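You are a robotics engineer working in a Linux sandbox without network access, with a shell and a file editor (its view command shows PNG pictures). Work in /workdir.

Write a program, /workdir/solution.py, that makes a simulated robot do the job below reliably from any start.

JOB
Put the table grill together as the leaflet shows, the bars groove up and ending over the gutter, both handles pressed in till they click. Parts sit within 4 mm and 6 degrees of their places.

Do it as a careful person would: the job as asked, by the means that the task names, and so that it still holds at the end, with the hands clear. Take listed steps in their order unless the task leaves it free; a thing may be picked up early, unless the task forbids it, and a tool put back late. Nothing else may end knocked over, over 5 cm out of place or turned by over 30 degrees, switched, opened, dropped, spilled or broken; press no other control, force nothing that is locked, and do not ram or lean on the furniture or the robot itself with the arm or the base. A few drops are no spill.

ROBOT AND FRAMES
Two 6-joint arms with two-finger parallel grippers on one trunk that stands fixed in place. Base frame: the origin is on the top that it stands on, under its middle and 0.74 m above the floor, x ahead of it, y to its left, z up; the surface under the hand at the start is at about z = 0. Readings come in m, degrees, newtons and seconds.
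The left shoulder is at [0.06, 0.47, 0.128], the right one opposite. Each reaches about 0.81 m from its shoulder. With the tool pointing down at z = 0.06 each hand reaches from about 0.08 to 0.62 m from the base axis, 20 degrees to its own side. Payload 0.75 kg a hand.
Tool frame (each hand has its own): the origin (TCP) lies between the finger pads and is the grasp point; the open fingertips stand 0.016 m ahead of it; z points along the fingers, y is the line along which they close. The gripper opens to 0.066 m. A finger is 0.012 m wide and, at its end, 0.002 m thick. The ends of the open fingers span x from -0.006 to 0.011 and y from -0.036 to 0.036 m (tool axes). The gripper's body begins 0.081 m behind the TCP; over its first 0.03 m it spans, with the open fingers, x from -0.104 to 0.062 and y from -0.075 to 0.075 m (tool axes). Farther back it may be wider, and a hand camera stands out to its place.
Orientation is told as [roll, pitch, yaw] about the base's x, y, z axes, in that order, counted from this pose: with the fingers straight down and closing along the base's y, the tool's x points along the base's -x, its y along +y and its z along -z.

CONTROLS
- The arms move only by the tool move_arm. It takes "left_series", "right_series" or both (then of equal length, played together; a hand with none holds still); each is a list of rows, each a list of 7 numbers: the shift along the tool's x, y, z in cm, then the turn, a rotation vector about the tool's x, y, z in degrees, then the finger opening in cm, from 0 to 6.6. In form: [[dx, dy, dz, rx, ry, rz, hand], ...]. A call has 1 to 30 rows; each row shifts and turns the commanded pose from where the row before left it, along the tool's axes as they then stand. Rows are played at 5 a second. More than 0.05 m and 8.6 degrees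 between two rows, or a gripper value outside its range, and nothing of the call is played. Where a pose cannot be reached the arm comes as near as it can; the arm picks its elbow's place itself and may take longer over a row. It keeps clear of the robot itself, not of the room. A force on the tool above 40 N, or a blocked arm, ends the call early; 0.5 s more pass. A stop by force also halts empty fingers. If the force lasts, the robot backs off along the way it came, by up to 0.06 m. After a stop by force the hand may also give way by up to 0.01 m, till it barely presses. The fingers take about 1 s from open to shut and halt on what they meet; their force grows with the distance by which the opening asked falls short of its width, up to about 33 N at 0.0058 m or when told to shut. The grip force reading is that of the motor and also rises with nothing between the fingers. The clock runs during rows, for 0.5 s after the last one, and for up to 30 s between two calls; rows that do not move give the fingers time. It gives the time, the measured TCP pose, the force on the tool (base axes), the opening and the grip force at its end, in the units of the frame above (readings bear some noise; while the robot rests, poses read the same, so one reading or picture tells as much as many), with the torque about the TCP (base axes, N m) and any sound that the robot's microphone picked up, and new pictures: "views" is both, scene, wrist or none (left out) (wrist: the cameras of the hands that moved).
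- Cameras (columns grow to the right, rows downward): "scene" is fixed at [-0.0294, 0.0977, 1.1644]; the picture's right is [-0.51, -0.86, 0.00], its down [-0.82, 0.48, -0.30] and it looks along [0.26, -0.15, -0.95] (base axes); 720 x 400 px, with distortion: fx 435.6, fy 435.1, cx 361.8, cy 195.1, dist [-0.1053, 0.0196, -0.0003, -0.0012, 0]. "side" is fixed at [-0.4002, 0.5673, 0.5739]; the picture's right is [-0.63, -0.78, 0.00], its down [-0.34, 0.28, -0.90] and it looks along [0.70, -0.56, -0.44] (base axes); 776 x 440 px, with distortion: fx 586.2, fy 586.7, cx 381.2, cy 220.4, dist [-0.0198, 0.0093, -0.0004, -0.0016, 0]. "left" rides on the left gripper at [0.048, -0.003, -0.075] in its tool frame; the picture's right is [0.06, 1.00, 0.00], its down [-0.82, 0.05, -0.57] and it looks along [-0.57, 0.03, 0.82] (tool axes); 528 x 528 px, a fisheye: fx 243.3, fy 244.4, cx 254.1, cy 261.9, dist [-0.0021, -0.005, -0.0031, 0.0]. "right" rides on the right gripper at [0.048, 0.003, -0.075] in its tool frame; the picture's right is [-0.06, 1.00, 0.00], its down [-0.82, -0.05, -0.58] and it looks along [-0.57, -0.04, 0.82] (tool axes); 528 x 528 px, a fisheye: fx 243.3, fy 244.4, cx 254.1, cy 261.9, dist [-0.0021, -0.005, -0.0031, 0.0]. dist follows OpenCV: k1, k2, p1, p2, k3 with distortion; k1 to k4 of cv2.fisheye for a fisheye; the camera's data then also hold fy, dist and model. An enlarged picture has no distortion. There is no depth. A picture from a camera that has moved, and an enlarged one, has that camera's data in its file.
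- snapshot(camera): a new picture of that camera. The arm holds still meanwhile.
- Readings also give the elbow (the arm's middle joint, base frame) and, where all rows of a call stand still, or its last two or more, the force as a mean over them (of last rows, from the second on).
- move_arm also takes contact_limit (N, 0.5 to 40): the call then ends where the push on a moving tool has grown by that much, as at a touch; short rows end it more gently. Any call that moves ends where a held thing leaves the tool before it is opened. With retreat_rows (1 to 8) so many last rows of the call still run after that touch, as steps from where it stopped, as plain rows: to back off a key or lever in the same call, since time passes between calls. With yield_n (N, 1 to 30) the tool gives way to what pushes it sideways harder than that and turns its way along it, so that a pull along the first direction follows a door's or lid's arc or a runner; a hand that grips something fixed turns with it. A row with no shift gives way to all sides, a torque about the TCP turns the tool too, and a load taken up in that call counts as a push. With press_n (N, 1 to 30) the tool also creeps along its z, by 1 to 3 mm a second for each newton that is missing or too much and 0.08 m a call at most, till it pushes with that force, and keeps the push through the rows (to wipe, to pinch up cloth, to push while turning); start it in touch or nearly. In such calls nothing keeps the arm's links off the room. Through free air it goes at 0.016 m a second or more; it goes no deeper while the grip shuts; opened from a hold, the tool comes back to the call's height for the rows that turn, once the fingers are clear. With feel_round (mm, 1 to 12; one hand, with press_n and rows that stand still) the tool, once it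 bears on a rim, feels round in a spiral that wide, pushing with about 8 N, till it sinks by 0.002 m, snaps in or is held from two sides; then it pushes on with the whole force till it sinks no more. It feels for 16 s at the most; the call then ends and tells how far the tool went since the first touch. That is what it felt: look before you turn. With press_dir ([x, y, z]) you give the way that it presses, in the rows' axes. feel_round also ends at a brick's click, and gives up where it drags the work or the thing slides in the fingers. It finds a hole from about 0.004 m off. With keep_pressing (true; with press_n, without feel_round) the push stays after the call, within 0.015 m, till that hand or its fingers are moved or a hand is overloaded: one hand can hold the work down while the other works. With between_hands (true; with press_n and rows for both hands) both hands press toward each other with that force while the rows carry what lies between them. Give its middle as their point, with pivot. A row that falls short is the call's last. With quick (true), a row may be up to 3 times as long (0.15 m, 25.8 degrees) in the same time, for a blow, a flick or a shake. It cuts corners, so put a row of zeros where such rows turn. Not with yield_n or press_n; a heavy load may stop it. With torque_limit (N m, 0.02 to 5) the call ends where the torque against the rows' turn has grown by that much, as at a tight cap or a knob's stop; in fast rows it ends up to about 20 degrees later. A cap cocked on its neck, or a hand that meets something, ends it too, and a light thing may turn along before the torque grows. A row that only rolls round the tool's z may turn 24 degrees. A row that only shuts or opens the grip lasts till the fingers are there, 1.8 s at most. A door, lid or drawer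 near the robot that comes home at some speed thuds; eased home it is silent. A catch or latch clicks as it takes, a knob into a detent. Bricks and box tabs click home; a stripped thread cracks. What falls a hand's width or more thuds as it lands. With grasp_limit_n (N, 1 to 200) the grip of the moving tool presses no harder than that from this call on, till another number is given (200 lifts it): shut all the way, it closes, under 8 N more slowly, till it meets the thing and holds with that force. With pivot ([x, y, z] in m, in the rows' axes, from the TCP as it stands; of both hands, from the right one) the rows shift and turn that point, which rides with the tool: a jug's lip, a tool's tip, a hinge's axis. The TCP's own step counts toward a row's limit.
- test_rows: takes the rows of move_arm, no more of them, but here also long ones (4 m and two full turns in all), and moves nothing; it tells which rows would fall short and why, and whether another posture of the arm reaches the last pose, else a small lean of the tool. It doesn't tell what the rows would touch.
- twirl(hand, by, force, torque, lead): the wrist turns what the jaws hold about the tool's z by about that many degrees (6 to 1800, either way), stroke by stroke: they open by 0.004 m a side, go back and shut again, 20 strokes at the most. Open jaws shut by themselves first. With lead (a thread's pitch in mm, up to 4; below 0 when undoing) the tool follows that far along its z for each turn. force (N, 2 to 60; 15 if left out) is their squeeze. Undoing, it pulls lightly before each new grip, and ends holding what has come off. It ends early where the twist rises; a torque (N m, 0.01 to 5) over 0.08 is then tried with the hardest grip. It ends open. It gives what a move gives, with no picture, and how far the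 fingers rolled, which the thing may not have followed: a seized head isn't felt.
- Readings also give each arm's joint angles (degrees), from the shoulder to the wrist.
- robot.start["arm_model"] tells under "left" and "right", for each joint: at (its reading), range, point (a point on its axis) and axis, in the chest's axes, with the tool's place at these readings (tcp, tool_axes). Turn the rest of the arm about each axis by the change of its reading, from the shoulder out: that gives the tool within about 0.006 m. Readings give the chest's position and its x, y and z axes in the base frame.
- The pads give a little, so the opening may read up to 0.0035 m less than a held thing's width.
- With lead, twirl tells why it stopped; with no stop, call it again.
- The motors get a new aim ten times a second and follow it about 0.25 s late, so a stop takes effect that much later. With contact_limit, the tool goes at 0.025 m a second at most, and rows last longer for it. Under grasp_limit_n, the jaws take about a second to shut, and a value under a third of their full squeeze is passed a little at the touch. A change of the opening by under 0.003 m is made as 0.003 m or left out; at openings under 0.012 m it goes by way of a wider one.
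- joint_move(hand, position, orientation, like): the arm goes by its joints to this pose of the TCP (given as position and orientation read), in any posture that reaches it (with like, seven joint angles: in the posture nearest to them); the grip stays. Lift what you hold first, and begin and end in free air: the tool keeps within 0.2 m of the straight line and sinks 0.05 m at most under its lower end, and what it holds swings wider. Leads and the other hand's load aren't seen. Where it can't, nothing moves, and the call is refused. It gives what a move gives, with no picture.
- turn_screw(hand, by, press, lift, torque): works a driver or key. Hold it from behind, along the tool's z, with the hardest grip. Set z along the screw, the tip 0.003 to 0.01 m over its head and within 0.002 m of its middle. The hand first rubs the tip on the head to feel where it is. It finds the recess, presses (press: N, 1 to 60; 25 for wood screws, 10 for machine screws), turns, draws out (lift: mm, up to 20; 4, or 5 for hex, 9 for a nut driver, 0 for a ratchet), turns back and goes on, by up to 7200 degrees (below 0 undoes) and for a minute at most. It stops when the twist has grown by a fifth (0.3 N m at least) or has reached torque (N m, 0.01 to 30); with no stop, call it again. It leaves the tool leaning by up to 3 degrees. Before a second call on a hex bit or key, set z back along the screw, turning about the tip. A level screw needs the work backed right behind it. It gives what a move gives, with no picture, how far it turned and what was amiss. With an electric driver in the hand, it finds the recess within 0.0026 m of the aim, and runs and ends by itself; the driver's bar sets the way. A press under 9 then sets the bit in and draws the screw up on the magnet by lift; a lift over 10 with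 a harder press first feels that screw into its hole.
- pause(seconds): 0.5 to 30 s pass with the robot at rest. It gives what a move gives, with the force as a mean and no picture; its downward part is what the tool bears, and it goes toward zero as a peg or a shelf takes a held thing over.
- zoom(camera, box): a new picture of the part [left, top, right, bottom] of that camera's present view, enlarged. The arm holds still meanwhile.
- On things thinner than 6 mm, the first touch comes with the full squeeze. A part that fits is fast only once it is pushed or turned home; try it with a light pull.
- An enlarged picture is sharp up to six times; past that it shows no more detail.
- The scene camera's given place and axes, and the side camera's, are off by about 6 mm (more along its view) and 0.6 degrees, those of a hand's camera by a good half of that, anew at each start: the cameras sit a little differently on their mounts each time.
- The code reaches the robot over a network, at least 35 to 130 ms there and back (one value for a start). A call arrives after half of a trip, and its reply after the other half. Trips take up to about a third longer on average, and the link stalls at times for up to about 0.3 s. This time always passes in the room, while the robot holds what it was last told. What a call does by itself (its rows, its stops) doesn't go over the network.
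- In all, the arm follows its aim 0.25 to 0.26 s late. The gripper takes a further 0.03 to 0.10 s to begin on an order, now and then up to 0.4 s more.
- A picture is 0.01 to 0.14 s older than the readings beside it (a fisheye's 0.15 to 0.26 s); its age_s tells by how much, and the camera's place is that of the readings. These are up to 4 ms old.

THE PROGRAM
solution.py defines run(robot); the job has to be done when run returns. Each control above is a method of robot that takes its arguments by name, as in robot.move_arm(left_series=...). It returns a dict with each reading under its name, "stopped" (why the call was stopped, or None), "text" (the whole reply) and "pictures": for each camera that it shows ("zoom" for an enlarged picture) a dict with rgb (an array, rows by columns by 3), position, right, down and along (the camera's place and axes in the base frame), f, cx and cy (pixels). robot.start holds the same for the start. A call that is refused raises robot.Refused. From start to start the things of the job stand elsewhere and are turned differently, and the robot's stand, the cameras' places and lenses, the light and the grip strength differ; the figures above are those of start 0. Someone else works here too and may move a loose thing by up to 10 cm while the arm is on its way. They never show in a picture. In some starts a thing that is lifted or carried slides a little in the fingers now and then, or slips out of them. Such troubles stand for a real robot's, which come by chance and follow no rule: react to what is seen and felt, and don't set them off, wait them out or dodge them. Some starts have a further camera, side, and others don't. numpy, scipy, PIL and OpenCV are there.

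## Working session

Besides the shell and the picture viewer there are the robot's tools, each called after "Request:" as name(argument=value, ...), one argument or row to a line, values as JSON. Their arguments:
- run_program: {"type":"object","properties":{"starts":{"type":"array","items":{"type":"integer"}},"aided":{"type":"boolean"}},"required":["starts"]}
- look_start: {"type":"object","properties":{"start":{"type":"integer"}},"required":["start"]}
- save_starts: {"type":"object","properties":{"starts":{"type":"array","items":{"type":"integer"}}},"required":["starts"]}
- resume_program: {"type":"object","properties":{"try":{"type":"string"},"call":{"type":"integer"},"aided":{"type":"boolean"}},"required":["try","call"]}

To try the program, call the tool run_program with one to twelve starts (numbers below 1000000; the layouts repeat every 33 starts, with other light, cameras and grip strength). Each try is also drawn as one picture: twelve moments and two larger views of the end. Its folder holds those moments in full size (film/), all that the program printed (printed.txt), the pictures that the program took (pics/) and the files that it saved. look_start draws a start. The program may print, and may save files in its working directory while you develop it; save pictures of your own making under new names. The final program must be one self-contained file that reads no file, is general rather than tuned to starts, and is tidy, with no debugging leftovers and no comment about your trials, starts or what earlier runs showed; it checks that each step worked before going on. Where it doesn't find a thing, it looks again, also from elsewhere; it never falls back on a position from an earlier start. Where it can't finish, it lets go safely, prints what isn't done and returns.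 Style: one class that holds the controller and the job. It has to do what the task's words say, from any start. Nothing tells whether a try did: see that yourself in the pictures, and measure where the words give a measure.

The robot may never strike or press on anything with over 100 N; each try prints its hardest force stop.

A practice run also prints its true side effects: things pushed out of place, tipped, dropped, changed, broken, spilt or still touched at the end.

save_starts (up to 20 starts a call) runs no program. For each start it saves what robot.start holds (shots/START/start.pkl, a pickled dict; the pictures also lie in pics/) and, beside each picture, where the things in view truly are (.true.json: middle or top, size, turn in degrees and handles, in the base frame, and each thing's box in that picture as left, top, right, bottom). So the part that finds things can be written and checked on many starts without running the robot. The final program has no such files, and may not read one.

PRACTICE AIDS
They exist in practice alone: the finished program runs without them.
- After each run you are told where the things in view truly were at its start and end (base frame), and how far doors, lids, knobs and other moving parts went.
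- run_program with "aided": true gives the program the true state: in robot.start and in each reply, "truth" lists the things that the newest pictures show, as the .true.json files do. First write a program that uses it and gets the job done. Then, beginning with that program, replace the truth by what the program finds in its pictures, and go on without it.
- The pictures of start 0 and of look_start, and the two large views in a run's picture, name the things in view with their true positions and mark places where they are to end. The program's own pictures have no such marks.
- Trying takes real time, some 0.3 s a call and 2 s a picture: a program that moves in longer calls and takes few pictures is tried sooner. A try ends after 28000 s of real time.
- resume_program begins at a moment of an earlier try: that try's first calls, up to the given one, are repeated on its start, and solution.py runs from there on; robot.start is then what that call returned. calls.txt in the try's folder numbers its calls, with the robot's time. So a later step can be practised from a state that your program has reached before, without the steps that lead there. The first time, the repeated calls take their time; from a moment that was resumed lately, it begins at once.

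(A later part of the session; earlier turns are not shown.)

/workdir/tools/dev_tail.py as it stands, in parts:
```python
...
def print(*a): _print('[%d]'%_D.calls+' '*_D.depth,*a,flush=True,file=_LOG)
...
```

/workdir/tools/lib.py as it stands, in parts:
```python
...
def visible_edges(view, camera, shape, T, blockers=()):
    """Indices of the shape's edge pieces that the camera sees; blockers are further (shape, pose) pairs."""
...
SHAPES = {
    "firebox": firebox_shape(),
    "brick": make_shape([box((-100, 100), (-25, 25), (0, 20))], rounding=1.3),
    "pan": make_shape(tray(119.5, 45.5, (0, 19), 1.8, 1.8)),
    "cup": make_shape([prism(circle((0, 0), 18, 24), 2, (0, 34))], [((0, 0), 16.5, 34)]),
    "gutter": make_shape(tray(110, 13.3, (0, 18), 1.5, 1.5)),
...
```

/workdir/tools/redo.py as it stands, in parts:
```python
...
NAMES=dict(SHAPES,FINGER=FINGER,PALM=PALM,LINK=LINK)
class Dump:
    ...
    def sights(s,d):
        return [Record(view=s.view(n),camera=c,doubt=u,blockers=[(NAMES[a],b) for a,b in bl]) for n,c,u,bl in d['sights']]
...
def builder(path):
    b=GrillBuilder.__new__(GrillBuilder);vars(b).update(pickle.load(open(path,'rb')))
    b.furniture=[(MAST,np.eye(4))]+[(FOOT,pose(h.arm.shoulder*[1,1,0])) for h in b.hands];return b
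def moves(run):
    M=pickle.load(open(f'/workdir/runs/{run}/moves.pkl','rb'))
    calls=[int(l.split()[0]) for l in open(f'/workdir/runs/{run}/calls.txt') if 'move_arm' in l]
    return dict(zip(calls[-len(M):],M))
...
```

Request:
run_program(
  starts=[0,2,3,6,10,11,14,16,17,19],
  aided=true,
)

```text
start 0: the program ran to its end; ended at 1283 s after 737 calls; force stops 0; side effects: none; picture: runs/034_start0/film.png
truly, at the start (base frame, m): grill firebox middle [0.232, -0.052, 0.051], turned 10.0 degrees; fire brick middle [0.289, -0.236, 0.01], turned -3.0 degrees; fire brick middle [0.167, -0.317, 0.01], turned 0.0 degrees; ember pan middle [0.338, -0.515, 0.01], turned -50.0 degrees; grease cup middle [0.438, -0.044, 0.017], turned 95.0 degrees; grease gutter middle [0.557, -0.311, 0.009], turned -108.0 degrees; notched rail middle [0.46, 0.25, 0.02], turned -90.0 degrees; notched rail middle [0.546, 0.283, 0.015], turned -74.0 degrees; grooved grill bar middle [0.438, 0.437, 0.009], turned -89.0 degrees; grooved grill bar middle [0.315, 0.307, 0.019], turned -90.0 degrees; grooved grill bar middle [0.315, 0.269, 0.019], turned -90.0 degrees; grooved grill bar middle [0.315, 0.231, 0.019], turned -90.0 degrees; grooved grill bar middle [0.315, 0.193, 0.019], turned -90.0 degrees; grooved grill bar middle [0.315, 0.155, 0.019], turned -90.0 degrees; wooden grill handle middle [0.522, 0.06, 0.007], turned 81.0 degrees; wooden grill handle middle [0.584, -0.125, 0.011], turned -119.0 degrees
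truly, at the end (base frame, m): grill firebox middle [0.232, -0.052, 0.051], turned 10.0 degrees; fire brick middle [0.235, -0.064, 0.042], turned 10.0 degrees; fire brick middle [0.221, 0.005, 0.042], turned 10.0 degrees; ember pan middle [0.227, -0.03, 0.062], turned -170.0 degrees; grease cup middle [0.34, -0.116, 0.039], turned 100.0 degrees; grease gutter middle [0.244, -0.127, 0.075], turned -170.0 degrees; notched rail middle [0.237, -0.084, 0.093], turned 10.0 degrees; notched rail middle [0.218, 0.024, 0.098], turned -170.0 degrees; grooved grill bar middle [0.136, -0.056, 0.108], turned -170.0 degrees; grooved grill bar middle [0.323, -0.021, 0.108], turned -170.0 degrees; grooved grill bar middle [0.285, -0.029, 0.108], turned -170.0 degrees; grooved grill bar middle [0.248, -0.035, 0.108], turned 10.0 degrees; grooved grill bar middle [0.21, -0.04, 0.108], turned -170.0 degrees; grooved grill bar middle [0.173, -0.046, 0.108], turned -170.0 degrees; wooden grill handle middle [0.096, -0.052, 0.104], turned 10.0 degrees; wooden grill handle middle [0.36, -0.007, 0.104], turned -171.0 degrees
[]

start 2: the program ran to its end; ended at 3657 s after 1883 calls; force stops 1, the hardest at 44 N; side effects: none; picture: runs/034_start2/film.png
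truly, at the start (base frame, m): grill firebox middle [0.267, 0.077, 0.051], turned -178.0 degrees; fire brick middle [0.383, -0.112, 0.01], turned 2.0 degrees; fire brick middle [0.307, -0.185, 0.01], turned 2.0 degrees; ember pan middle [0.179, -0.295, 0.01], turned -178.0 degrees; grease cup middle [0.48, 0.019, 0.017], turned -44.0 degrees; grease gutter middle [0.48, -0.297, 0.009], turned -176.0 degrees; notched rail middle [0.426, 0.392, 0.002], turned -90.0 degrees; notched rail middle [0.51, 0.4, 0.02], turned -90.0 degrees; grooved grill bar middle [0.259, 0.59, 0.009], turned -163.0 degrees; grooved grill bar middle [0.315, 0.457, 0.019], turned -90.0 degrees; grooved grill bar middle [0.315, 0.419, 0.019], turned -90.0 degrees; grooved grill bar middle [0.571, 0.363, 0.009], turned 15.0 degrees; grooved grill bar middle [0.315, 0.343, 0.019], turned -90.0 degrees; grooved grill bar middle [0.315, 0.305, 0.019], turned -90.0 degrees; wooden grill handle middle [0.525, 0.231, 0.007], turned 91.0 degrees; wooden grill handle middle [0.555, 0.021, 0.007], turned 177.0 degrees
truly, at the end (base frame, m): grill firebox middle [0.267, 0.067, 0.051], turned 180.0 degrees; fire brick middle [0.266, 0.079, 0.042], turned -180.0 degrees; fire brick middle [0.268, 0.01, 0.042], turned -180.0 degrees; ember pan middle [0.269, 0.047, 0.062], turned 0.0 degrees; grease cup middle [0.171, 0.148, 0.039], turned 0.0 degrees; grease gutter middle [0.263, 0.146, 0.079], turned 0.0 degrees; notched rail middle [0.395, 0.404, 0.002], turned -89.0 degrees; notched rail middle [0.273, -0.011, 0.098], turned -1.0 degrees; grooved grill bar middle [0.104, -0.077, 0.007], turned 1.0 degrees; grooved grill bar middle [0.315, 0.457, 0.019], turned -90.0 degrees; grooved grill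 bar middle [0.315, 0.419, 0.019], turned -90.0 degrees; grooved grill bar middle [0.374, 0.056, 0.101], turned -4.0 degrees; grooved grill bar middle [0.315, 0.343, 0.019], turned -90.0 degrees; grooved grill bar middle [0.315, 0.305, 0.019], turned -90.0 degrees; wooden grill handle middle [0.525, 0.231, 0.007], turned 91.0 degrees; wooden grill handle middle [0.555, 0.021, 0.007], turned 177.0 degrees
['lower rail', 'bar 1', 'bar 2', 'bar 3', 'bar 4', 'bar 5', 'bar 6', 'handle 1', 'handle 2']

start 3: the program ran to its end; ended at 1255 s after 676 calls; force stops 0; side effects: none; picture: runs/034_start3/film.png
truly, at the start (base frame, m): grill firebox middle [0.2, 0.061, 0.051], turned -97.0 degrees; fire brick middle [0.299, -0.15, 0.01], turned 1.0 degrees; fire brick middle [0.317, -0.253, 0.01], turned 9.0 degrees; ember pan middle [0.313, -0.42, 0.01], turned 20.0 degrees; grease cup middle [0.589, -0.034, 0.017], turned 95.0 degrees; grease gutter middle [0.495, -0.168, 0.009], turned -108.0 degrees; notched rail middle [0.438, 0.342, 0.015], turned -89.0 degrees; notched rail middle [0.51, 0.35, 0.02], turned -90.0 degrees; grooved grill bar middle [0.315, 0.445, 0.019], turned -90.0 degrees; grooved grill bar middle [0.326, 0.569, 0.009], turned -89.0 degrees; grooved grill bar middle [0.315, 0.369, 0.019], turned -90.0 degrees; grooved grill bar middle [0.315, 0.331, 0.019], turned -90.0 degrees; grooved grill bar middle [0.315, 0.293, 0.019], turned -90.0 degrees; grooved grill bar middle [0.315, 0.255, 0.019], turned -90.0 degrees; wooden grill handle middle [0.384, 0.135, 0.007], turned -170.0 degrees; wooden grill handle middle [0.568, 0.202, 0.007], turned 167.0 degrees
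truly, at the end (base frame, m): grill firebox middle [0.2, 0.061, 0.051], turned -96.0 degrees; fire brick middle [0.257, 0.054, 0.042], turned -96.0 degrees; fire brick middle [0.186, 0.063, 0.042], turned 84.0 degrees; ember pan middle [0.223, 0.059, 0.062], turned 84.0 degrees; grease cup middle [0.108, -0.025, 0.039], turned 47.0 degrees; grease gutter middle [0.124, 0.071, 0.075], turned 83.0 degrees; notched rail middle [0.278, 0.052, 0.098], turned 84.0 degrees; notched rail middle [0.168, 0.064, 0.093], turned 84.0 degrees; grooved grill bar middle [0.224, 0.153, 0.108], turned -97.0 degrees; grooved grill bar middle [0.221, 0.116, 0.108], turned 83.0 degrees; grooved grill bar middle [0.211, 0.04, 0.108], turned -97.0 degrees; grooved grill bar middle [0.203, -0.035, 0.108], turned 83.0 degrees; grooved grill bar middle [0.207, 0.002, 0.108], turned -97.0 degrees; grooved grill bar middle [0.215, 0.078, 0.108], turned -97.0 degrees; wooden grill handle middle [0.208, -0.074, 0.104], turned 84.0 degrees; wooden grill handle middle [0.238, 0.192, 0.104], turned 84.0 degrees
[]

start 6: the program ran to its end; ended at 1717 s after 924 calls; force stops 0; side effects: none; picture: runs/034_start6/film.png
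truly, at the start (base frame, m): grill firebox middle [0.349, 0.102, 0.051], turned -85.0 degrees; fire brick middle [0.32, -0.1, 0.01], turned 0.0 degrees; fire brick middle [0.371, -0.179, 0.01], turned 0.0 degrees; ember pan middle [0.281, -0.335, 0.01], turned -1.0 degrees; grease cup middle [0.609, -0.169, 0.017], turned -54.0 degrees; grease gutter middle [0.543, -0.139, 0.009], turned -87.0 degrees; notched rail middle [0.46, 0.4, 0.02], turned -90.0 degrees; notched rail middle [0.564, 0.385, 0.015], turned -83.0 degrees; grooved grill bar middle [0.315, 0.495, 0.019], turned -90.0 degrees; grooved grill bar middle [0.315, 0.457, 0.019], turned -90.0 degrees; grooved grill bar middle [0.315, 0.419, 0.019], turned -90.0 degrees; grooved grill bar middle [0.315, 0.381, 0.019], turned -90.0 degrees; grooved grill bar middle [0.315, 0.343, 0.019], turned -90.0 degrees; grooved grill bar middle [0.315, 0.305, 0.019], turned -90.0 degrees; wooden grill handle middle [0.526, 0.011, 0.007], turned -13.0 degrees; wooden grill handle middle [0.525, 0.21, 0.007], turned -86.0 degrees
truly, at the end (base frame, m): grill firebox middle [0.349, 0.101, 0.051], turned -85.0 degrees; fire brick middle [0.406, 0.106, 0.042], turned -85.0 degrees; fire brick middle [0.337, 0.099, 0.042], turned -85.0 degrees; ember pan middle [0.372, 0.105, 0.062], turned -85.0 degrees; grease cup middle [0.275, -0.001, 0.039], turned -65.0 degrees; grease gutter middle [0.274, 0.096, 0.075], turned -85.0 degrees; notched rail middle [0.317, 0.098, 0.093], turned 95.0 degrees; notched rail middle [0.427, 0.107, 0.098], turned 95.0 degrees; grooved grill bar middle [0.356, 0.196, 0.108], turned -85.0 degrees; grooved grill bar middle [0.358, 0.159, 0.108], turned 95.0 degrees; grooved grill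 bar middle [0.361, 0.121, 0.108], turned 95.0 degrees; grooved grill bar middle [0.366, 0.083, 0.108], turned 95.0 degrees; grooved grill bar middle [0.369, 0.045, 0.108], turned 95.0 degrees; grooved grill bar middle [0.369, 0.007, 0.108], turned -85.0 degrees; wooden grill handle middle [0.383, -0.03, 0.104], turned -85.0 degrees; wooden grill handle middle [0.36, 0.237, 0.104], turned 95.0 degrees
[]

start 10: the program ran to its end; ended at 1279 s after 708 calls; force stops 0; side effects: none; picture: runs/034_start10/film.png
truly, at the start (base frame, m): grill firebox middle [0.237, 0.066, 0.051], turned 1.0 degrees; fire brick middle [0.327, -0.096, 0.01], turned -6.0 degrees; fire brick middle [0.325, -0.174, 0.01], turned 2.0 degrees; ember pan middle [0.432, -0.35, 0.01], turned -87.0 degrees; grease cup middle [0.603, -0.167, 0.017], turned 30.0 degrees; grease gutter middle [0.536, -0.163, 0.009], turned -94.0 degrees; notched rail middle [0.46, 0.4, 0.02], turned -90.0 degrees; notched rail middle [0.51, 0.4, 0.02], turned -90.0 degrees; grooved grill bar middle [0.315, 0.495, 0.019], turned -90.0 degrees; grooved grill bar middle [0.315, 0.457, 0.019], turned -90.0 degrees; grooved grill bar middle [0.315, 0.419, 0.019], turned -90.0 degrees; grooved grill bar middle [0.576, 0.401, 0.009], turned -177.0 degrees; grooved grill bar middle [0.315, 0.343, 0.019], turned -90.0 degrees; grooved grill bar middle [0.315, 0.305, 0.019], turned -90.0 degrees; wooden grill handle middle [0.532, 0.215, 0.007], turned -89.0 degrees; wooden grill handle middle [0.576, 0.012, 0.007], turned -179.0 degrees
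truly, at the end (base frame, m): grill firebox middle [0.237, 0.066, 0.051], turned 1.0 degrees; fire brick middle [0.237, 0.123, 0.042], turned -179.0 degrees; fire brick middle [0.237, 0.053, 0.042], turned 1.0 degrees; ember pan middle [0.237, 0.088, 0.062], turned -179.0 degrees; grease cup middle [0.334, -0.015, 0.039], turned 139.0 degrees; grease gutter middle [0.238, -0.011, 0.075], turned 2.0 degrees; notched rail middle [0.235, 0.142, 0.098], turned -179.0 degrees; notched rail middle [0.237, 0.033, 0.093], turned -179.0 degrees; grooved grill bar middle [0.255, 0.079, 0.108], turned 1.0 degrees; grooved grill bar middle [0.293, 0.08, 0.108], turned 1.0 degrees; grooved grill bar middle [0.331, 0.081, 0.108], turned 1.0 degrees; grooved grill bar middle [0.141, 0.076, 0.108], turned 1.0 degrees; grooved grill bar middle [0.179, 0.078, 0.108], turned -179.0 degrees; grooved grill bar middle [0.217, 0.08, 0.108], turned -179.0 degrees; wooden grill handle middle [0.103, 0.085, 0.104], turned -179.0 degrees; wooden grill handle middle [0.371, 0.091, 0.104], turned 1.0 degrees
[]

start 11: the program ran to its end; ended at 1330 s after 698 calls; force stops 0; side effects: none; picture: runs/034_start11/film.png
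truly, at the start (base frame, m): grill firebox middle [0.344, -0.038, 0.051], turned -92.0 degrees; fire brick middle [0.292, -0.243, 0.01], turned 0.0 degrees; fire brick middle [0.235, -0.328, 0.01], turned -5.0 degrees; ember pan middle [0.323, -0.488, 0.01], turned -143.0 degrees; grease cup middle [0.498, -0.244, 0.017], turned -169.0 degrees; grease gutter middle [0.636, -0.309, 0.009], turned -176.0 degrees; notched rail middle [0.46, 0.25, 0.02], turned -90.0 degrees; notched rail middle [0.541, 0.257, 0.015], turned -95.0 degrees; grooved grill bar middle [0.315, 0.345, 0.019], turned -90.0 degrees; grooved grill bar middle [0.331, 0.437, 0.009], turned 72.0 degrees; grooved grill bar middle [0.315, 0.269, 0.019], turned -90.0 degrees; grooved grill bar middle [0.315, 0.231, 0.019], turned -90.0 degrees; grooved grill bar middle [0.315, 0.193, 0.019], turned -90.0 degrees; grooved grill bar middle [0.315, 0.155, 0.019], turned -90.0 degrees; wooden grill handle middle [0.53, 0.07, 0.007], turned -94.0 degrees; wooden grill handle middle [0.51, -0.164, 0.007], turned -103.0 degrees
truly, at the end (base frame, m): grill firebox middle [0.344, -0.037, 0.051], turned -92.0 degrees; fire brick middle [0.401, -0.04, 0.042], turned 88.0 degrees; fire brick middle [0.331, -0.036, 0.042], turned -92.0 degrees; ember pan middle [0.366, -0.038, 0.062], turned 88.0 degrees; grease cup middle [0.259, -0.13, 0.039], turned 175.0 degrees; grease gutter middle [0.268, -0.034, 0.075], turned -92.0 degrees; notched rail middle [0.312, -0.035, 0.093], turned -92.0 degrees; notched rail middle [0.421, -0.041, 0.098], turned -92.0 degrees; grooved grill bar middle [0.359, 0.02, 0.108], turned 87.0 degrees; grooved grill bar middle [0.361, 0.058, 0.108], turned -93.0 degrees;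 grooved grill bar middle [0.354, -0.094, 0.108], turned 87.0 degrees; grooved grill bar middle [0.344, -0.056, 0.108], turned 87.0 degrees; grooved grill bar middle [0.357, -0.018, 0.108], turned 87.0 degrees; grooved grill bar middle [0.354, -0.132, 0.108], turned 87.0 degrees; wooden grill handle middle [0.371, 0.096, 0.104], turned 88.0 degrees; wooden grill handle middle [0.361, -0.172, 0.104], turned -92.0 degrees
[]

start 14: the program ran to its end; ended at 1290 s after 712 calls; force stops 0; side effects: none; picture: runs/034_start14/film.png
truly, at the start (base frame, m): grill firebox middle [0.354, 0.006, 0.051], turned -85.0 degrees; fire brick middle [0.229, -0.21, 0.01], turned -1.0 degrees; fire brick middle [0.332, -0.297, 0.01], turned 1.0 degrees; ember pan middle [0.369, -0.415, 0.01], turned 10.0 degrees; grease cup middle [0.434, -0.207, 0.017], turned -1.0 degrees; grease gutter middle [0.524, -0.217, 0.009], turned -89.0 degrees; notched rail middle [0.46, 0.3, 0.02], turned -90.0 degrees; notched rail middle [0.51, 0.3, 0.02], turned -90.0 degrees; grooved grill bar middle [0.315, 0.395, 0.019], turned -90.0 degrees; grooved grill bar middle [0.315, 0.357, 0.019], turned -90.0 degrees; grooved grill bar middle [0.315, 0.319, 0.019], turned -90.0 degrees; grooved grill bar middle [0.288, 0.483, 0.009], turned -86.0 degrees; grooved grill bar middle [0.315, 0.243, 0.019], turned -90.0 degrees; grooved grill bar middle [0.315, 0.205, 0.019], turned -90.0 degrees; wooden grill handle middle [0.57, 0.237, 0.007], turned 82.0 degrees; wooden grill handle middle [0.525, -0.023, 0.04], turned -90.0 degrees
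truly, at the end (base frame, m): grill firebox middle [0.355, 0.007, 0.051], turned -85.0 degrees; fire brick middle [0.412, 0.01, 0.042], turned 95.0 degrees; fire brick middle [0.343, 0.007, 0.042], turned 95.0 degrees; ember pan middle [0.378, 0.009, 0.062], turned -85.0 degrees; grease cup middle [0.283, -0.095, 0.039], turned -131.0 degrees; grease gutter middle [0.28, 0.003, 0.075], turned 95.0 degrees; notched rail middle [0.323, 0.004, 0.093], turned 95.0 degrees; notched rail middle [0.433, 0.014, 0.098], turned -85.0 degrees; grooved grill bar middle [0.371, -0.011, 0.108], turned 95.0 degrees; grooved grill bar middle [0.366, 0.027, 0.108], turned -85.0 degrees; grooved grill bar middle [0.375, -0.049, 0.108], turned 95.0 degrees; grooved grill bar middle [0.361, 0.103, 0.108], turned -85.0 degrees; grooved grill bar middle [0.365, 0.065, 0.108], turned -85.0 degrees; grooved grill bar middle [0.378, -0.087, 0.108], turned 95.0 degrees; wooden grill handle middle [0.366, 0.142, 0.104], turned 95.0 degrees; wooden grill handle middle [0.389, -0.125, 0.104], turned -86.0 degrees
[]

start 16: the program ran to its end; ended at 1658 s after 868 calls; force stops 0; side effects: none; picture: runs/034_start16/film.png
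truly, at the start (base frame, m): grill firebox middle [0.347, -0.005, 0.051], turned -97.0 degrees; fire brick middle [0.32, -0.2, 0.01], turned 0.0 degrees; fire brick middle [0.212, -0.28, 0.01], turned -5.0 degrees; ember pan middle [0.319, -0.436, 0.01], turned -174.0 degrees; grease cup middle [0.588, -0.397, 0.017], turned -55.0 degrees; grease gutter middle [0.586, -0.296, 0.009], turned -179.0 degrees; notched rail middle [0.46, 0.3, 0.02], turned -90.0 degrees; notched rail middle [0.51, 0.3, 0.02], turned -90.0 degrees; grooved grill bar middle [0.246, 0.5, 0.009], turned -10.0 degrees; grooved grill bar middle [0.315, 0.357, 0.019], turned -90.0 degrees; grooved grill bar middle [0.315, 0.319, 0.019], turned -90.0 degrees; grooved grill bar middle [0.315, 0.281, 0.019], turned -90.0 degrees; grooved grill bar middle [0.315, 0.243, 0.019], turned -90.0 degrees; grooved grill bar middle [0.629, 0.367, 0.009], turned -157.0 degrees; wooden grill handle middle [0.561, -0.223, 0.007], turned -5.0 degrees; wooden grill handle middle [0.466, -0.107, 0.007], turned -124.0 degrees
truly, at the end (base frame, m): grill firebox middle [0.349, -0.003, 0.051], turned -97.0 degrees; fire brick middle [0.406, -0.009, 0.042], turned 83.0 degrees; fire brick middle [0.337, 0.0, 0.042], turned 83.0 degrees; ember pan middle [0.371, -0.007, 0.062], turned -97.0 degrees; grease cup middle [0.257, -0.088, 0.039], turned -48.0 degrees; grease gutter middle [0.273, 0.007, 0.075], turned -97.0 degrees; notched rail middle [0.317, 0.002, 0.093], turned 83.0 degrees; notched rail middle [0.426, -0.014, 0.098], turned -97.0 degrees; grooved grill bar middle [0.352, -0.099, 0.108], turned 82.0 degrees; grooved grill bar middle [0.353, -0.061, 0.108], turned 82.0 degrees; grooved grill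 bar middle [0.357, -0.023, 0.108], turned 82.0 degrees; grooved grill bar middle [0.364, 0.014, 0.108], turned -98.0 degrees; grooved grill bar middle [0.37, 0.052, 0.108], turned 82.0 degrees; grooved grill bar middle [0.375, 0.089, 0.108], turned 82.0 degrees; wooden grill handle middle [0.388, 0.127, 0.104], turned -97.0 degrees; wooden grill handle middle [0.355, -0.139, 0.104], turned -97.0 degrees
[]

start 17: the program ran to its end; ended at 1234 s after 675 calls; force stops 0; side effects: none; picture: runs/034_start17/film.png
truly, at the start (base frame, m): grill firebox middle [0.287, 0.062, 0.051], turned -90.0 degrees; fire brick middle [0.205, -0.152, 0.01], turned 0.0 degrees; fire brick middle [0.31, -0.256, 0.01], turned 2.0 degrees; ember pan middle [0.371, -0.393, 0.01], turned 169.0 degrees; grease cup middle [0.595, -0.195, 0.017], turned -104.0 degrees; grease gutter middle [0.471, -0.177, 0.009], turned -96.0 degrees; notched rail middle [0.41, 0.35, 0.02], turned -90.0 degrees; notched rail middle [0.484, 0.343, 0.015], turned -93.0 degrees; grooved grill bar middle [0.265, 0.445, 0.019], turned -90.0 degrees; grooved grill bar middle [0.265, 0.407, 0.019], turned -90.0 degrees; grooved grill bar middle [0.311, 0.539, 0.009], turned -102.0 degrees; grooved grill bar middle [0.265, 0.331, 0.019], turned -90.0 degrees; grooved grill bar middle [0.265, 0.293, 0.019], turned -90.0 degrees; grooved grill bar middle [0.265, 0.255, 0.019], turned -90.0 degrees; wooden grill handle middle [0.379, -0.152, 0.007], turned -112.0 degrees; wooden grill handle middle [0.433, 0.025, 0.025], turned -166.0 degrees
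truly, at the end (base frame, m): grill firebox middle [0.287, 0.062, 0.051], turned -90.0 degrees; fire brick middle [0.344, 0.061, 0.042], turned -90.0 degrees; fire brick middle [0.275, 0.063, 0.042], turned -90.0 degrees; ember pan middle [0.31, 0.061, 0.062], turned -90.0 degrees; grease cup middle [0.205, -0.034, 0.039], turned -73.0 degrees; grease gutter middle [0.211, 0.062, 0.075], turned 90.0 degrees; notched rail middle [0.255, 0.062, 0.093], turned 90.0 degrees; notched rail middle [0.364, 0.062, 0.098], turned 90.0 degrees; grooved grill bar middle [0.301, -0.033, 0.108], turned 90.0 degrees; grooved grill bar middle [0.3, 0.005, 0.108], turned 90.0 degrees; grooved grill bar middle [0.302, 0.157, 0.108], turned 90.0 degrees; grooved grill bar middle [0.301, 0.081, 0.108], turned 90.0 degrees; grooved grill bar middle [0.302, 0.119, 0.108], turned 90.0 degrees; grooved grill bar middle [0.302, 0.043, 0.108], turned 90.0 degrees; wooden grill handle middle [0.31, -0.072, 0.104], turned -90.0 degrees; wooden grill handle middle [0.309, 0.196, 0.104], turned 90.0 degrees
[]

start 19: the program ran to its end; ended at 1605 s after 823 calls; force stops 0; side effects: none; picture: runs/034_start19/film.png
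truly, at the start (base frame, m): grill firebox middle [0.327, 0.116, 0.051], turned 88.0 degrees; fire brick middle [0.316, -0.082, 0.01], turned 0.0 degrees; fire brick middle [0.316, -0.221, 0.01], turned 12.0 degrees; ember pan middle [0.389, -0.399, 0.01], turned -152.0 degrees; grease cup middle [0.56, -0.023, 0.017], turned -88.0 degrees; grease gutter middle [0.493, -0.115, 0.009], turned -100.0 degrees; notched rail middle [0.46, 0.4, 0.02], turned -90.0 degrees; notched rail middle [0.51, 0.4, 0.02], turned -90.0 degrees; grooved grill bar middle [0.315, 0.495, 0.019], turned -90.0 degrees; grooved grill bar middle [0.315, 0.457, 0.019], turned -90.0 degrees; grooved grill bar middle [0.215, 0.586, 0.009], turned 105.0 degrees; grooved grill bar middle [0.315, 0.381, 0.019], turned -90.0 degrees; grooved grill bar middle [0.315, 0.343, 0.019], turned -90.0 degrees; grooved grill bar middle [0.594, 0.43, 0.009], turned -21.0 degrees; wooden grill handle middle [0.596, -0.178, 0.007], turned -126.0 degrees; wooden grill handle middle [0.6, 0.153, 0.016], turned 180.0 degrees
truly, at the end (base frame, m): grill firebox middle [0.327, 0.116, 0.051], turned 88.0 degrees; fire brick middle [0.27, 0.117, 0.042], turned 88.0 degrees; fire brick middle [0.34, 0.117, 0.042], turned 88.0 degrees; ember pan middle [0.304, 0.117, 0.062], turned 88.0 degrees; grease cup middle [0.412, 0.209, 0.039], turned 152.0 degrees; grease gutter middle [0.404, 0.113, 0.075], turned -92.0 degrees; notched rail middle [0.36, 0.114, 0.093], turned -92.0 degrees; notched rail middle [0.25, 0.117, 0.098], turned -92.0 degrees; grooved grill bar middle [0.314, 0.096, 0.108], turned 88.0 degrees; grooved grill bar middle [0.315, 0.134, 0.108], turned -92.0 degrees; grooved grill bar middle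 [0.313, 0.058, 0.108], turned -92.0 degrees; grooved grill bar middle [0.316, 0.21, 0.108], turned -92.0 degrees; grooved grill bar middle [0.316, 0.172, 0.108], turned -92.0 degrees; grooved grill bar middle [0.312, 0.02, 0.108], turned 88.0 degrees; wooden grill handle middle [0.3, -0.017, 0.104], turned -91.0 degrees; wooden grill handle middle [0.31, 0.251, 0.104], turned -92.0 degrees
[]
```

```bash
cd /workdir
python3 tools/sumrun.py 034_start2 2>/dev/null | cut -c1-260
```

```text
== 034_start2
 calibrate[49] STOCK t=116
 brick 1[83] (rai:0.54 bar:0.39 n=20) R4 s-1  [ 1.1 0.3 -0.6] [-1.2 -0.2 0. ] t=172
 brick 2[145] R4 
     !![105] out of reach  install glide HO < (right hand): the arm was blocked> 
     !![122] stopped in row 3 (right hand): the arm was blocked; the commanded pose is now the measured one  hand_over let_go   send s-1  [ 0.8 -0.4 -0.4] [1.5 0. 0. ] t=310
 ember pan[481] 
     !![152] the pan is not where it was seen  inspect STOCK 
     strays 2s [('1.91'  ([ 181.3 -297.6 5. ])) ('1.20'  ([ 206.8 -297.1 3.9])) ('1.10'  ([ 235.2 -295.6 6.5])) ('1.09'  ([ 260.8 -295.5 3.7]))] truth [( ([ 179. -295. 10.]) 0)] 
     !![178] the pan is not where it was seen  inspect 
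     !![182] the pan is not where it was seen  inspect 
     !![188] the pan is not where it was seen  inspect 
     strays 0s [] truth [( ([ 179. -295. 10.]) 0)] 
     strays 0s [('0.66'  ([ 338.5 -167.9 10.7]))] truth [( ([ 179. -295. 10.]) 0)] (han:0.54 han:0.52! bar:0.44 pan:0.66! n=20) Linf s56 
     !![252] out of reach  nudge glide Linf s30 
     !![324] out of reach  nudge glide STOCK 
     strays 2s [('1.59'  ([ 181.3 -297.7 4.5])) ('1.02'  ([ 211.3 -297. 4. ])) ('0.92'  ([ 185.2 -134.7 8.7])) ('0.90'  ([ 134.8 -299.2 4.2]))] truth [( ([ 179. -295. 10.]) 0)] (han:0.54! gut:0.57! bar:0.39 pan:1.59! n=19) R2 < (right hand): the arm was blocke
     !![374] stopped in row 23 (right hand): the arm was blocked; the commanded pose is now the measured one  reach_for glide _2    send R1 
     !![409] out of reach  pick glide STOCK 
     strays 2s [('1.84'  ([ 181.2 -297.6 5.2])) ('1.10'  ([ 215.8 -296.9 3.4])) ('1.06'  ([ 259.7 -295.1 5.5])) ('1.03'  ([ 134.7 -299.5 3.3]))] truth [( ([ 179. -295. 10.]) 0)] (han:0.55! han:0.54 gut:0.56! bar:0.42 pan:1.84! n=19) R1 s-0  [-0.4 -1.1 -0.2] [ 
 grease cup[518] L2 s0  [-0.5 1.4 0.1] [ 1.3 0.6 -0.1] t=913
 gutter[617] 
     !![531] the gutter is not where it was seen  inspect STOCK 
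     strays 2s [('1.48'  ([ 479.8 -297.3 12.5])) ('1.45'  ([418.3 368.2 33.9])) ('1.09'  ([ 414.5 -297.5 18.2])) ('1.04'  ([ 503.5 -290.7 18.5]))] truth [( ([ 480. -297. 9.]) 0)] (han:0.54! bar:0.39 gut:1.48! n=19) R12 HO s0  [ 0.1 0.4 -0. ] [-0.3 -0.1 -0.2] t
 upper rail[653] L0 s-0  [-1. 0.9 0.1] [-0.1 0.1 -0. ] t=1203
 lower rail[909] 
     !![653] no rail is to be seen  pick choose STOCK (han:0.54 han:0.53! rai:0.45! bar:0.39 n=20) L30 < (left hand): the force on the tool passed its limit at 44 N > 
     !![695] stopped in row 1 (left hand): the force on the tool passed its limit at 44 N (the readings are from after the stop); the commanded Linf s0 
     !![711] the rail had to be pushed free  pick STOCK 
     strays 3s [('1.32'  ([265.5 94.6 88.3])) ('1.23'  ([290. 99. 80.1])) ('1.21'  ([239.9 98.2 79.6])) ('1.19'  ([298.7 95.1 88. ]))] truth [( ([395. 404. 2.]) 90)] (han:0.54! han:0.53 bar:0.40 rai:1.32! n=20) L29 
     !![756] the hand is held back 4.  0.5 0.  -0.1  0.3  1.2 lag -0.3  0.5 -0.3  0.7  0.5 -0.1 F -0.4 13.3  6.7 q  -41.7    8.   136.4 -103.3  L32 
     !![771] the hand is held back  5.4 -5.  11.9 -1.9 -1.1  0.8 lag -0.3  1.2  0.4  0.9  0.7 -0.2 F -6.4 17.9 27.3 q -54.4  -2.9 130.6 -47.    R7 R25 
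     !![792] the hand is held back 14.9 -7.4  3.8 -0.   0.4 -0.7 lag  2.   0.4  1.1  0.  -1.5 -0.6 F   3.  -15.    5.1 q   54.4   59.3   40.    < (right hand): the held thing left the tool> STOCK (han:0.54! han:0.53 rai:0.59! bar:0.41 n=20) L4 L3 s-2 
     !![872] the rail does not sit right  verify L0 s0  [ 0.5 0. -1.2] [-0.1 0.4 0.4] t=1785
 upper rail[1267] L0 s-1 
     !![945] the bar does not sit right  verify L0 s0 
     !![984] the bar does not sit right  verify L0 s-1 
     !![1017] the bar does not sit right  verify STOCK 
     strays 4s [('1.65'  ([381.7 50.8 83.5])) ('1.59'  ([379.1 49.1 93.8])) ('1.44'  ([373. 51.4 78.1])) ('1.41'  ([312.2 448. 38.8]))] truth [( ([367. 53. 99.]) 41)] (han:0.54! bar:0.40 bar:1.65! n=20) L7 s-2 
     !![1087] the bar does not sit right  verify L5 
     !![1104] the fingers did not close on the bar as they should  close_on L2 s-2 
     !![1137] the bar does not sit right  verify STOCK 
     strays 4s [('1.97'  ([351.8 51.9 114.3])) ('1.84'  ([356. 50.2 84. ])) ('1.40'  ([312.4 447.8 39.3])) ('1.40'  ([313.5 296.6 32.7]))] truth [( ([357. 53. 99.]) 41)] (rai:0.81! han:0.50! bar:0.41 bar:1.97! n=20) L7 
     !![1198] the rail has slipped out of the fingers  pick glide _2    send STOCK 
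     strays 3s [('1.25'  ([230.1 93.5 78.2])) ('1.02'  ([ 231. -241.1 15.9])) ('1.01'  ([ 633.6 -537.2 10.3])) ('1.00'  ([ 230.9 -214.4 16.1]))] truth [( ([395. 404. 2.]) 90) ( ([230. 100. 90.]) 11)] (han:0.51! bar:0.41 rai:1.25! n=19) L2 s0  [-0.4 -0.9 -1. ] 
 upper rail[1803] L1 s11 s11 s10 s10 s10 s10 s9 s8 s8 s7 s9 s8 s8 s8 s8 s8 s8 s8 s8 s8 
     !![1425] the bar does not go down  install s8 s8 s8 s8 s8 s8 s8 s8 s8 s8 s8 s8 s8 s8 s8 s8 s8 s8 s8 s8 
     !![1568] the bar does not go down  install s9 s8 s9 s8 s8 s6 s6 s5 s5 s6 
     !![1640] the bar has shifted in the fingers  install PD s-0 STOCK 
     strays 4s [('1.62'  ([383.6 57.7 50.5])) ('1.60'  ([372.9 50.6 97.4])) ('1.55'  ([369.2 51.4 111.5])) ('1.53'  ([376.2 55.5 75.5]))] truth [( ([372. 54. 101.]) 16)] (rai:0.59! rai:1.25! bar:0.62! han:0.51! bar:0.41 bar:1.62! n=20) L9 L10 HO < (left hand):
     !![1715] the rail has slipped out of the fingers  hand_over travel _2    send STOCK 
     strays 3s [('1.43'  ([271.4 -15.7 72.7])) ('1.18'  ([247.6 84. 70.1])) ('1.07'  ([ 228.6 -150.1 34.8])) ('1.04'  ([ 231. -241.4 16.1]))] truth [( ([395. 404. 2.]) 90) ( ([269. -13. 84.]) 90)] (bar:0.62! han:0.51! bar:0.41 rai:1.43! n=18) L9 L10 HO s1  [-1
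 END sim 3[1883] 
     !![1803] no rail is to be seen  pick choose STOCK 
     strays 4s [('1.26'  ([240.1 83. 88.3])) ('1.22'  ([265.4 87.3 87.7])) ('1.14'  ([296.9 84. 69.5])) ('1.14'  ([236.9 94.3 76.8]))] truth [( ([395. 404. 2.]) 90)] (bar:0.62! han:0.55 han:0.51! bar:0.40 rai:1.26! n=19) L31 
     !![1847] the hand is held back  7.3 10.2 -5.8  1.7 -0.7  1.2 lag -0.3  0.7 -1.1 -0.2  1.2  0.3 F -2.2 17.4  4.8 q  -43.8    7.1  137.8 -104 L28 
     !![1864] the hand is held back -1.  -0.4  9.7 -0.6 -0.3 -0.4 lag -0.2  1.6  0.7 -0.1 -0.9 -0.5 F -6.8 11.3 28.2 q -53.5   9.3 105.6 -10.2   L13 < (left hand): the held thing left the tool> 
     !![1879] the rail has slipped out of the fingers  pick glide _2    send sim 3657 real 4413
```

```bash
cd /workdir && sed -n 1,75p runs/034_start2/dev.txt | cut -c1-230
```

```text
[0] take_stock 
[49]  calibrate  [array([ 0.8,  0. ,  0. , -3.6, -0.7,  0.6]), array([-0.1, -0.3,  0.4,  0. , -1.1,  0.8])] t=116
[49] take_stock  rai:0.54 bar:0.39 n=20 saved t=117 real 186
[49] pick brick 1
[53]    fit refit/brick n=2 sup 0.86/0.84/0.86 firm 0.84 cnt 147 d [ 1.1 -1.4  1.5] [-1.2 -1.2  0. ] truth-fit [-2.1  3.1  0.5]  others 
[53]  plan_pick brick brick 1 right cost 4.1 at [ 1.4  0.  23.8] z [-0.2 -0.  -1. ]
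[57]    fit reach_for/brick n=1 sup 0.93/0.90 firm 0.83 cnt 50 d [-0.3  0.  -0.5] [ 0.3 -0.6  0.1] truth-fit [-1.6  3.2  1. ]  others 
[63]  close_on right brick gap 49.6
[64] install right brick 1
[70]    fit weigh/brick n=2 sup 0.77/0.77/0.74 firm 0.61 cnt 83 d [-0.9 -0.2  0.8] [ 1.8 -0.3  0. ] truth-fit [-1.2  2.6  0.2]  others [0.77, 0.77]
[76]  sink right -0.7
[83]    fit seen_at_seat/brick n=2 sup 0.95/0.50/0.92 firm 0.90 cnt 53 d [-1.1 -0.3 -0.6] [1.2 0.2 0. ] truth-fit [-1.9  2.2  0.6]  others 
[83]  verify brick 1 brick off seat [ 1.1  0.3 -0.6] [-1.2 -0.2  0. ]
[83] build_in brick 1 saved t=172 real 261
[83] pick brick 2
[90]    fit refit/brick n=2 sup 0.85/0.89/0.77 firm 0.83 cnt 129 d [-0.6  0.4  0.7] [1.6 0.3 0. ] truth-fit [-1.1  2.8  0.3]  others 
[90]  plan_pick brick brick 2 right cost 4.0 at [ 1.4  0.  23.8] z [-0.2 -0.  -1. ]
[94]    fit reach_for/brick n=1 sup 0.93/0.91 firm 0.84 cnt 50 d [ 0.2  0.2 -0.4] [ 0.2 -0.8  0.1] truth-fit [-1.1  2.6  0.8]  others 
[98]  close_on right brick gap 49.6
[99] install right brick 2
[105]    fit weigh/brick n=2 sup 0.80/0.93/0.68 firm 0.79 cnt 118 d [  0.1  -1.9 -11.6] [ 0.6 -3.4  0. ] truth-fit [-1.5  2.3 -0.3]  others [0.8, 0.51]
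[105]  TROUBLE out of reach  ['install', 'glide']
[105] brick 2: out of reach
[106] hand_over right 
[113]    fit weigh/brick n=2 sup 0.84/0.79/0.84 firm 0.75 cnt 116 d [-1.   0.3  0.3] [ 0.2  0.1 -0. ] truth-fit [-1.1  1.9  0. ]  others [0.84, 0.84]
[117]    fit reach_for/brick n=1 sup 0.80/0.78 firm 0.57 cnt 43 d [ 1.1 -1.   0.7] [ 0.1  0.1 -0.4] truth-fit [-2.1  3.6 -1.1]  others 
[121]  close_on left brick gap 49.7
[122]    TEXT ['stopped in row 3 (right hand): the arm was blocked; the commanded pose is now the measured one']
[122]  TROUBLE stopped in row 3 (right hand): the arm was blocked; the commanded pose is now the measured one  ['hand_over', 'let_go', '_play2', 'play', 'send']
[122] brick 2: stopped in row 3 (right hand): the arm was blocked; the commanded pose is now the measured one
[123] install left brick 2
[130]    fit weigh/brick n=2 sup 0.81/0.74/0.82 firm 0.74 cnt 62 d [1.4 1.2 1.7] [-0.9 -1.9  0.3] truth-fit [-0.9  1.9  0.1]  others [0.81, 0.81]
[137]  sink left -0.6
[145]    fit seen_at_seat/brick n=2 sup 0.96/0.94/0.82 firm 0.81 cnt 58 d [-0.8  0.4 -0.4] [-1.5 -0.   0. ] truth-fit [-1.1  2.5  0.4]  others 
[145]  verify brick 2 brick off seat [ 0.8 -0.4 -0.4] [1.5 0.  0. ]
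[145] build_in brick 2 saved t=310 real 435
[145] pick ember pan
[152]    fit refit/pan n=2 sup 0.00/0.00/0.00 firm 0.00 cnt 0 d [0. 0. 0.] [0. 0. 0.] truth-fit [0.2 3.8 1.2]  others [0.0, 0.0, 0.0, 0.0, 0.0, 0.0]
[152]  TROUBLE the pan is not where it was seen  ['inspect']
[152] ember pan: the pan is not where it was seen
[152] take_stock 
[173]  seek 
[173]   strays 2s [('1.91', array([ 181.3, -297.6,    5. ])), ('1.20', array([ 206.8, -297.1,    3.9])), ('1.10', array([ 235.2, -295.6,    6.5])), ('1.09', array([ 260.8, -295.5,    3.7]))] truth [(array([ 179., -295.,   10.]), 0
[178]     fit refit/pan n=2 sup 0.00/0.00/0.00 firm 0.00 cnt 0 d [0. 0. 0.] [0. 0. 0.] truth-fit [-2.3  2.6  5. ]  others [0.0, 0.0, 0.0, 0.0, 0.0, 0.0]
[178]   TROUBLE the pan is not where it was seen  ['inspect']
[182]     fit refit/pan n=2 sup 0.00/0.00/0.00 firm 0.00 cnt 0 d [0. 0. 0.] [0. 0. 0.] truth-fit [-27.8   2.1   6.1]  others [0.0, 0.0, 0.0, 0.0, 0.0, 0.0]
[182]   TROUBLE the pan is not where it was seen  ['inspect']
[188]     fit refit/pan n=2 sup 0.87/0.50/0.59 firm 0.12 cnt 1 d [-2.7  0.4  1.2] [ 3.9 -1.1  0.9] truth-fit [-49.7 -20.7 -23.8]  others [0.94, 0.87, 0.5, 0.43, 0.36, 0.34]
[188]   TROUBLE the pan is not where it was seen  ['inspect']
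[192]   strays 0s [] truth [(array([ 179., -295.,   10.]), 0)]
[196]   strays 0s [('0.66', array([ 338.5, -167.9,   10.7]))] truth [(array([ 179., -295.,   10.]), 0)]
[202]     fit refit/pan n=3 sup 0.72/0.58/0.74/0.75 firm 0.53 cnt 222 d [ -1.2 -12.6  -0.4] [-1.  24.   0.1] truth-fit [-206.1 -112.9  -44.6]  others [0.74, 0.72, 0.72, 0.72, 0.72, 0.71]
[202]  check_grill 
[208] take_stock  han:0.54 han:0.52! bar:0.44 pan:0.66! n=20 saved t=406 real 549
[208] pick ember pan
[212]    fit refit/pan n=2 sup 0.78/0.63/0.82 firm 0.52 cnt 152 d [12.7  5.4 -0.2] [ 1.3 -8.6  1.2] truth-fit [-218.7 -118.1  -48.4]  others [0.8, 0.78, 0.78, 0.77, 0.75, 0.74]
[212]  plan_pick pan ember pan left cost inf at [-50.  -44.6  21.5] z [ 0. -0. -1.]
[212]  nudge pan
[250]   sink right 55.7
[252]   TROUBLE out of reach  ['nudge', 'glide']
[252] ember pan: out of reach
[253] pick ember pan
[260]    fit refit/pan n=3 sup 0.83/0.83/0.82/0.81 firm 0.61 cnt 316 d [ 3.4 -5.2  1. ] [  5.2 -21.   -2.7] truth-fit [-220.5 -113.   -29.8]  others [0.87, 0.85, 0.84, 0.83, 0.82, 0.81]
[260]  plan_pick pan ember pan left cost inf at [-50.  -44.6  21.5] z [ 0. -0. -1.]
[260]  nudge pan
[322]   sink right 30.3
[324]   TROUBLE out of reach  ['nudge', 'glide']
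[324] ember pan: out of reach
[325] take_stock 
[349]  seek 
[349]   strays 2s [('1.59', array([ 181.3, -297.7,    4.5])), ('1.02', array([ 211.3, -297. ,    4. ])), ('0.92', array([ 185.2, -134.7,    8.7])), ('0.90', array([ 134.8, -299.2,    4.2]))] truth [(array([ 179., -295.,   10.]), 0
[354]     fit refit/pan n=2 sup 0.84/0.83/0.82 firm 0.80 cnt 194 d [-2.9 -4.1 -8. ] [-0.5  0.2 -0.2] truth-fit [1.4 4.2 3. ]  others [0.94, 0.94, 0.84, 0.84, 0.84, 0.84]
[354]  check_grill 
[363] take_stock  han:0.54! gut:0.57! bar:0.39 pan:1.59! n=19 saved t=622 real 748
[363] pick ember pan
```

```bash
cd /workdir && cat > /tmp/d1.py <<'E'
import sys;sys.path.insert(0,'/workdir/tools')
from redo import *
b=builder('runs/034_start2/state_0145.pkl')
for t in b.things: print(t.kind,(t.T[:3,3]*1000).round(),'%.0f'%np.degrees(np.arctan2(t.T[1,0],t.T[0,0])),'%.2f'%getattr(t,'score',0),end=' | ')
print()
D=Dump('034_start2')
d=[d for d in D.fits if d['call']==152 and d['who']=='refit'][0]
for s,raw in zip(D.sights(d),d['sights']):
    print(s.camera[:3,3]*1000,len(visible_edges(s.view,s.camera,SHAPES['pan'],d['T'])),[(n,len(visible_edges(s.view,s.camera,SHAPES['pan'],d['T'],[(NAMES[n],T)]))) for n,T in raw[3]])
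M=moves('034_start2')
for k in(120,121,122,123):
    if k in M: kw,r,_=M[k];print(k,{a:np.round(v,1).tolist() for a,v in kw.items()},r['right_position'],r['right_joint angles'],r['right_ft_force'],r['left_position'],r['left_joint angles'])
E
OMP_NUM_THREADS=1 python3 /tmp/d1.py; grep -n "^\[37[0-9]\]\|^\[36[4-9]\]" runs/034_start2/dev.txt | cut -c1-220
```

```text
leaflet [622.  94.   0.] 0 0.00 | firebox [268.  55.  -0.] -179 0.00 | pan [ 179. -299.   -1.] 2 0.81 | bar [317. 341.  -0.] 0 0.77 | bar [317. 306.  -0.] 0 0.80 | bar [317. 416.  -0.] 0 0.78 | bar [317. 454.  -0.] 0 0.79 | bar [259. 582.  -0.] 107 0.75 | bar [570. 358.  -1.] 105 0.75 | handle [580.  13.  10.] 87 0.57 | handle [526. 201.  11.] 0 0.56 | gutter [ 481. -298.   -0.] 4 0.80 | brick [268.  20.  32.] -179 0.75 | brick [267.  91.  31.] -179 0.79 | cup [480.  16.  -0.] -0 0.68 | rail [510. 396.  -0.] 90 0.81 | rail [442. 387.  -1.] -91 0.54 | block [528. 108.  -1.] 1 0.67 | rail rack [484. 395.  -1.] 90 0.79 | bar rack [317. 395.  -1.] 90 0.39 | 
[ 449.3 -133.8  339.2] 0 [('FINGER', 0), ('FINGER', 0), ('PALM', 0), ('FINGER', 0), ('FINGER', 0), ('PALM', 0), ('LINK', 0), ('LINK', 0)]
[ 437.5 -126.3  339.7] 0 [('FINGER', 0), ('FINGER', 0), ('PALM', 0), ('FINGER', 0), ('FINGER', 0), ('PALM', 0), ('LINK', 0), ('LINK', 0)]
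120 {'left_series': [[0.3, 0.6, -0.2, -0.4, 0.1, -0.3, 6.6]]} [0.4921, 0.0021, 0.2711] [29.7, 67.3, 0.0, 2.0, 80.5, 84.7, 15.1] [1.3, -0.1, -2.0] [0.4944, 0.0284, 0.2618] [31.5, 28.0, 0.0, 84.8, 112.9, 54.7, -38.9]
121 {'left_series': [[0.0, 0.0, 0.0, 0.0, 0.0, 0.0, 0.0], [0.0, 0.0, 0.0, 0.0, 0.0, 0.0, 0.0], [0.0, 0.0, 0.0, 0.0, 0.0, 0.0, 0.0]]} [0.4925, 0.002, 0.2694] [29.7, 67.4, 0.0, 2.0, 80.3, 84.8, 15.2] [1.7, -0.6, -2.9] [0.4948, 0.0289, 0.2608] [31.5, 28.0, 0.0, 85.1, 113.3, 54.7, -39.0]
122 {'right_series': [[0.0, 0.0, 0.0, 0.0, 0.0, 0.0, 6.2], [0.0, 0.0, 0.0, 0.0, 0.0, 0.0, 6.2], [0.0, 0.0, 0.0, 0.0, 0.0, 0.0, 6.2]]} [0.4922, 0.0021, 0.2708] [29.7, 67.4, 0.0, 2.0, 80.7, 84.7, 15.2] [2.1, 0.7, -0.5] [0.4941, 0.0282, 0.2565] [31.5, 28.3, 0.0, 85.1, 112.6, 54.7, -39.0]
123 {'right_series': [[-0.0, 0.3, -0.5, 0.1, -0.1, -0.4, 6.2], [-0.0, 0.1, -0.5, -0.2, 0.0, 0.0, 6.2], [-0.0, -0.0, -0.7, 0.0, 0.0, 0.0, 6.2], [0.0, -0.0, -0.7, 0.0, 0.0, -0.0, 6.2], [0.0, 0.0, -0.7, -0.0, 0.0, -0.0, 6.2], [0.0, 0.0, -0.7, -0.0, -0.0, -0.0, 6.2], [0.0, 0.0, -0.7, -0.0, -0.0, -0.0, 6.2], [0.0, 0.0, -0.7, -0.0, -0.0, -0.0, 6.2], [0.0, 0.0, -0.5, -0.0, -0.0, -0.0, 6.2], [0.0, -0.0, -0.2, 0.0, -0.0, -0.0, 6.2]]} [0.5108, -0.0353, 0.2716] [25.5, 67.3, 0.0, 2.1, 82.4, 88.7, 15.2] [0.4, 0.9, -0.6] [0.494, 0.0283, 0.2549] [31.5, 28.3, 0.0, 85.2, 112.3, 54.6, -39.1]
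76:[368]    fit refit/pan n=2 sup 0.82/0.83/0.80 firm 0.73 cnt 193 d [-0.5 -0.9 -9.1] [-0.4  0.2 -0. ] truth-fit [1.8 5.  4.1]  others [0.91, 0.91, 0.83, 0.82, 0.82, 0.82]
77:[368]  plan_pick pan ember pan right cost 1.8 at [  1.4 -44.6  22.3] z [-0.2 -0.  -1. ]
78:[374]    TEXT ['stopped in row 23 (right hand): the arm was blocked; the commanded pose is now the measured one']
79:[374]    fit reach_for/pan n=1 sup 0.85/0.84 firm 0.80 cnt 77 d [-0.  -0.3 -0.1] [-0.  -0.1  0.3] truth-fit [1.9 5.3 4.3]  others 
80:[374]  TROUBLE stopped in row 23 (right hand): the arm was blocked; the commanded pose is now the measured one  ['reach_for', 'glide', '_follow2', 'follow', '_play2', 'play', 'send']
81:[374] ember pan: stopped in row 23 (right hand): the arm was blocked; the commanded pose is now the measured one
82:[374] pick ember pan
```

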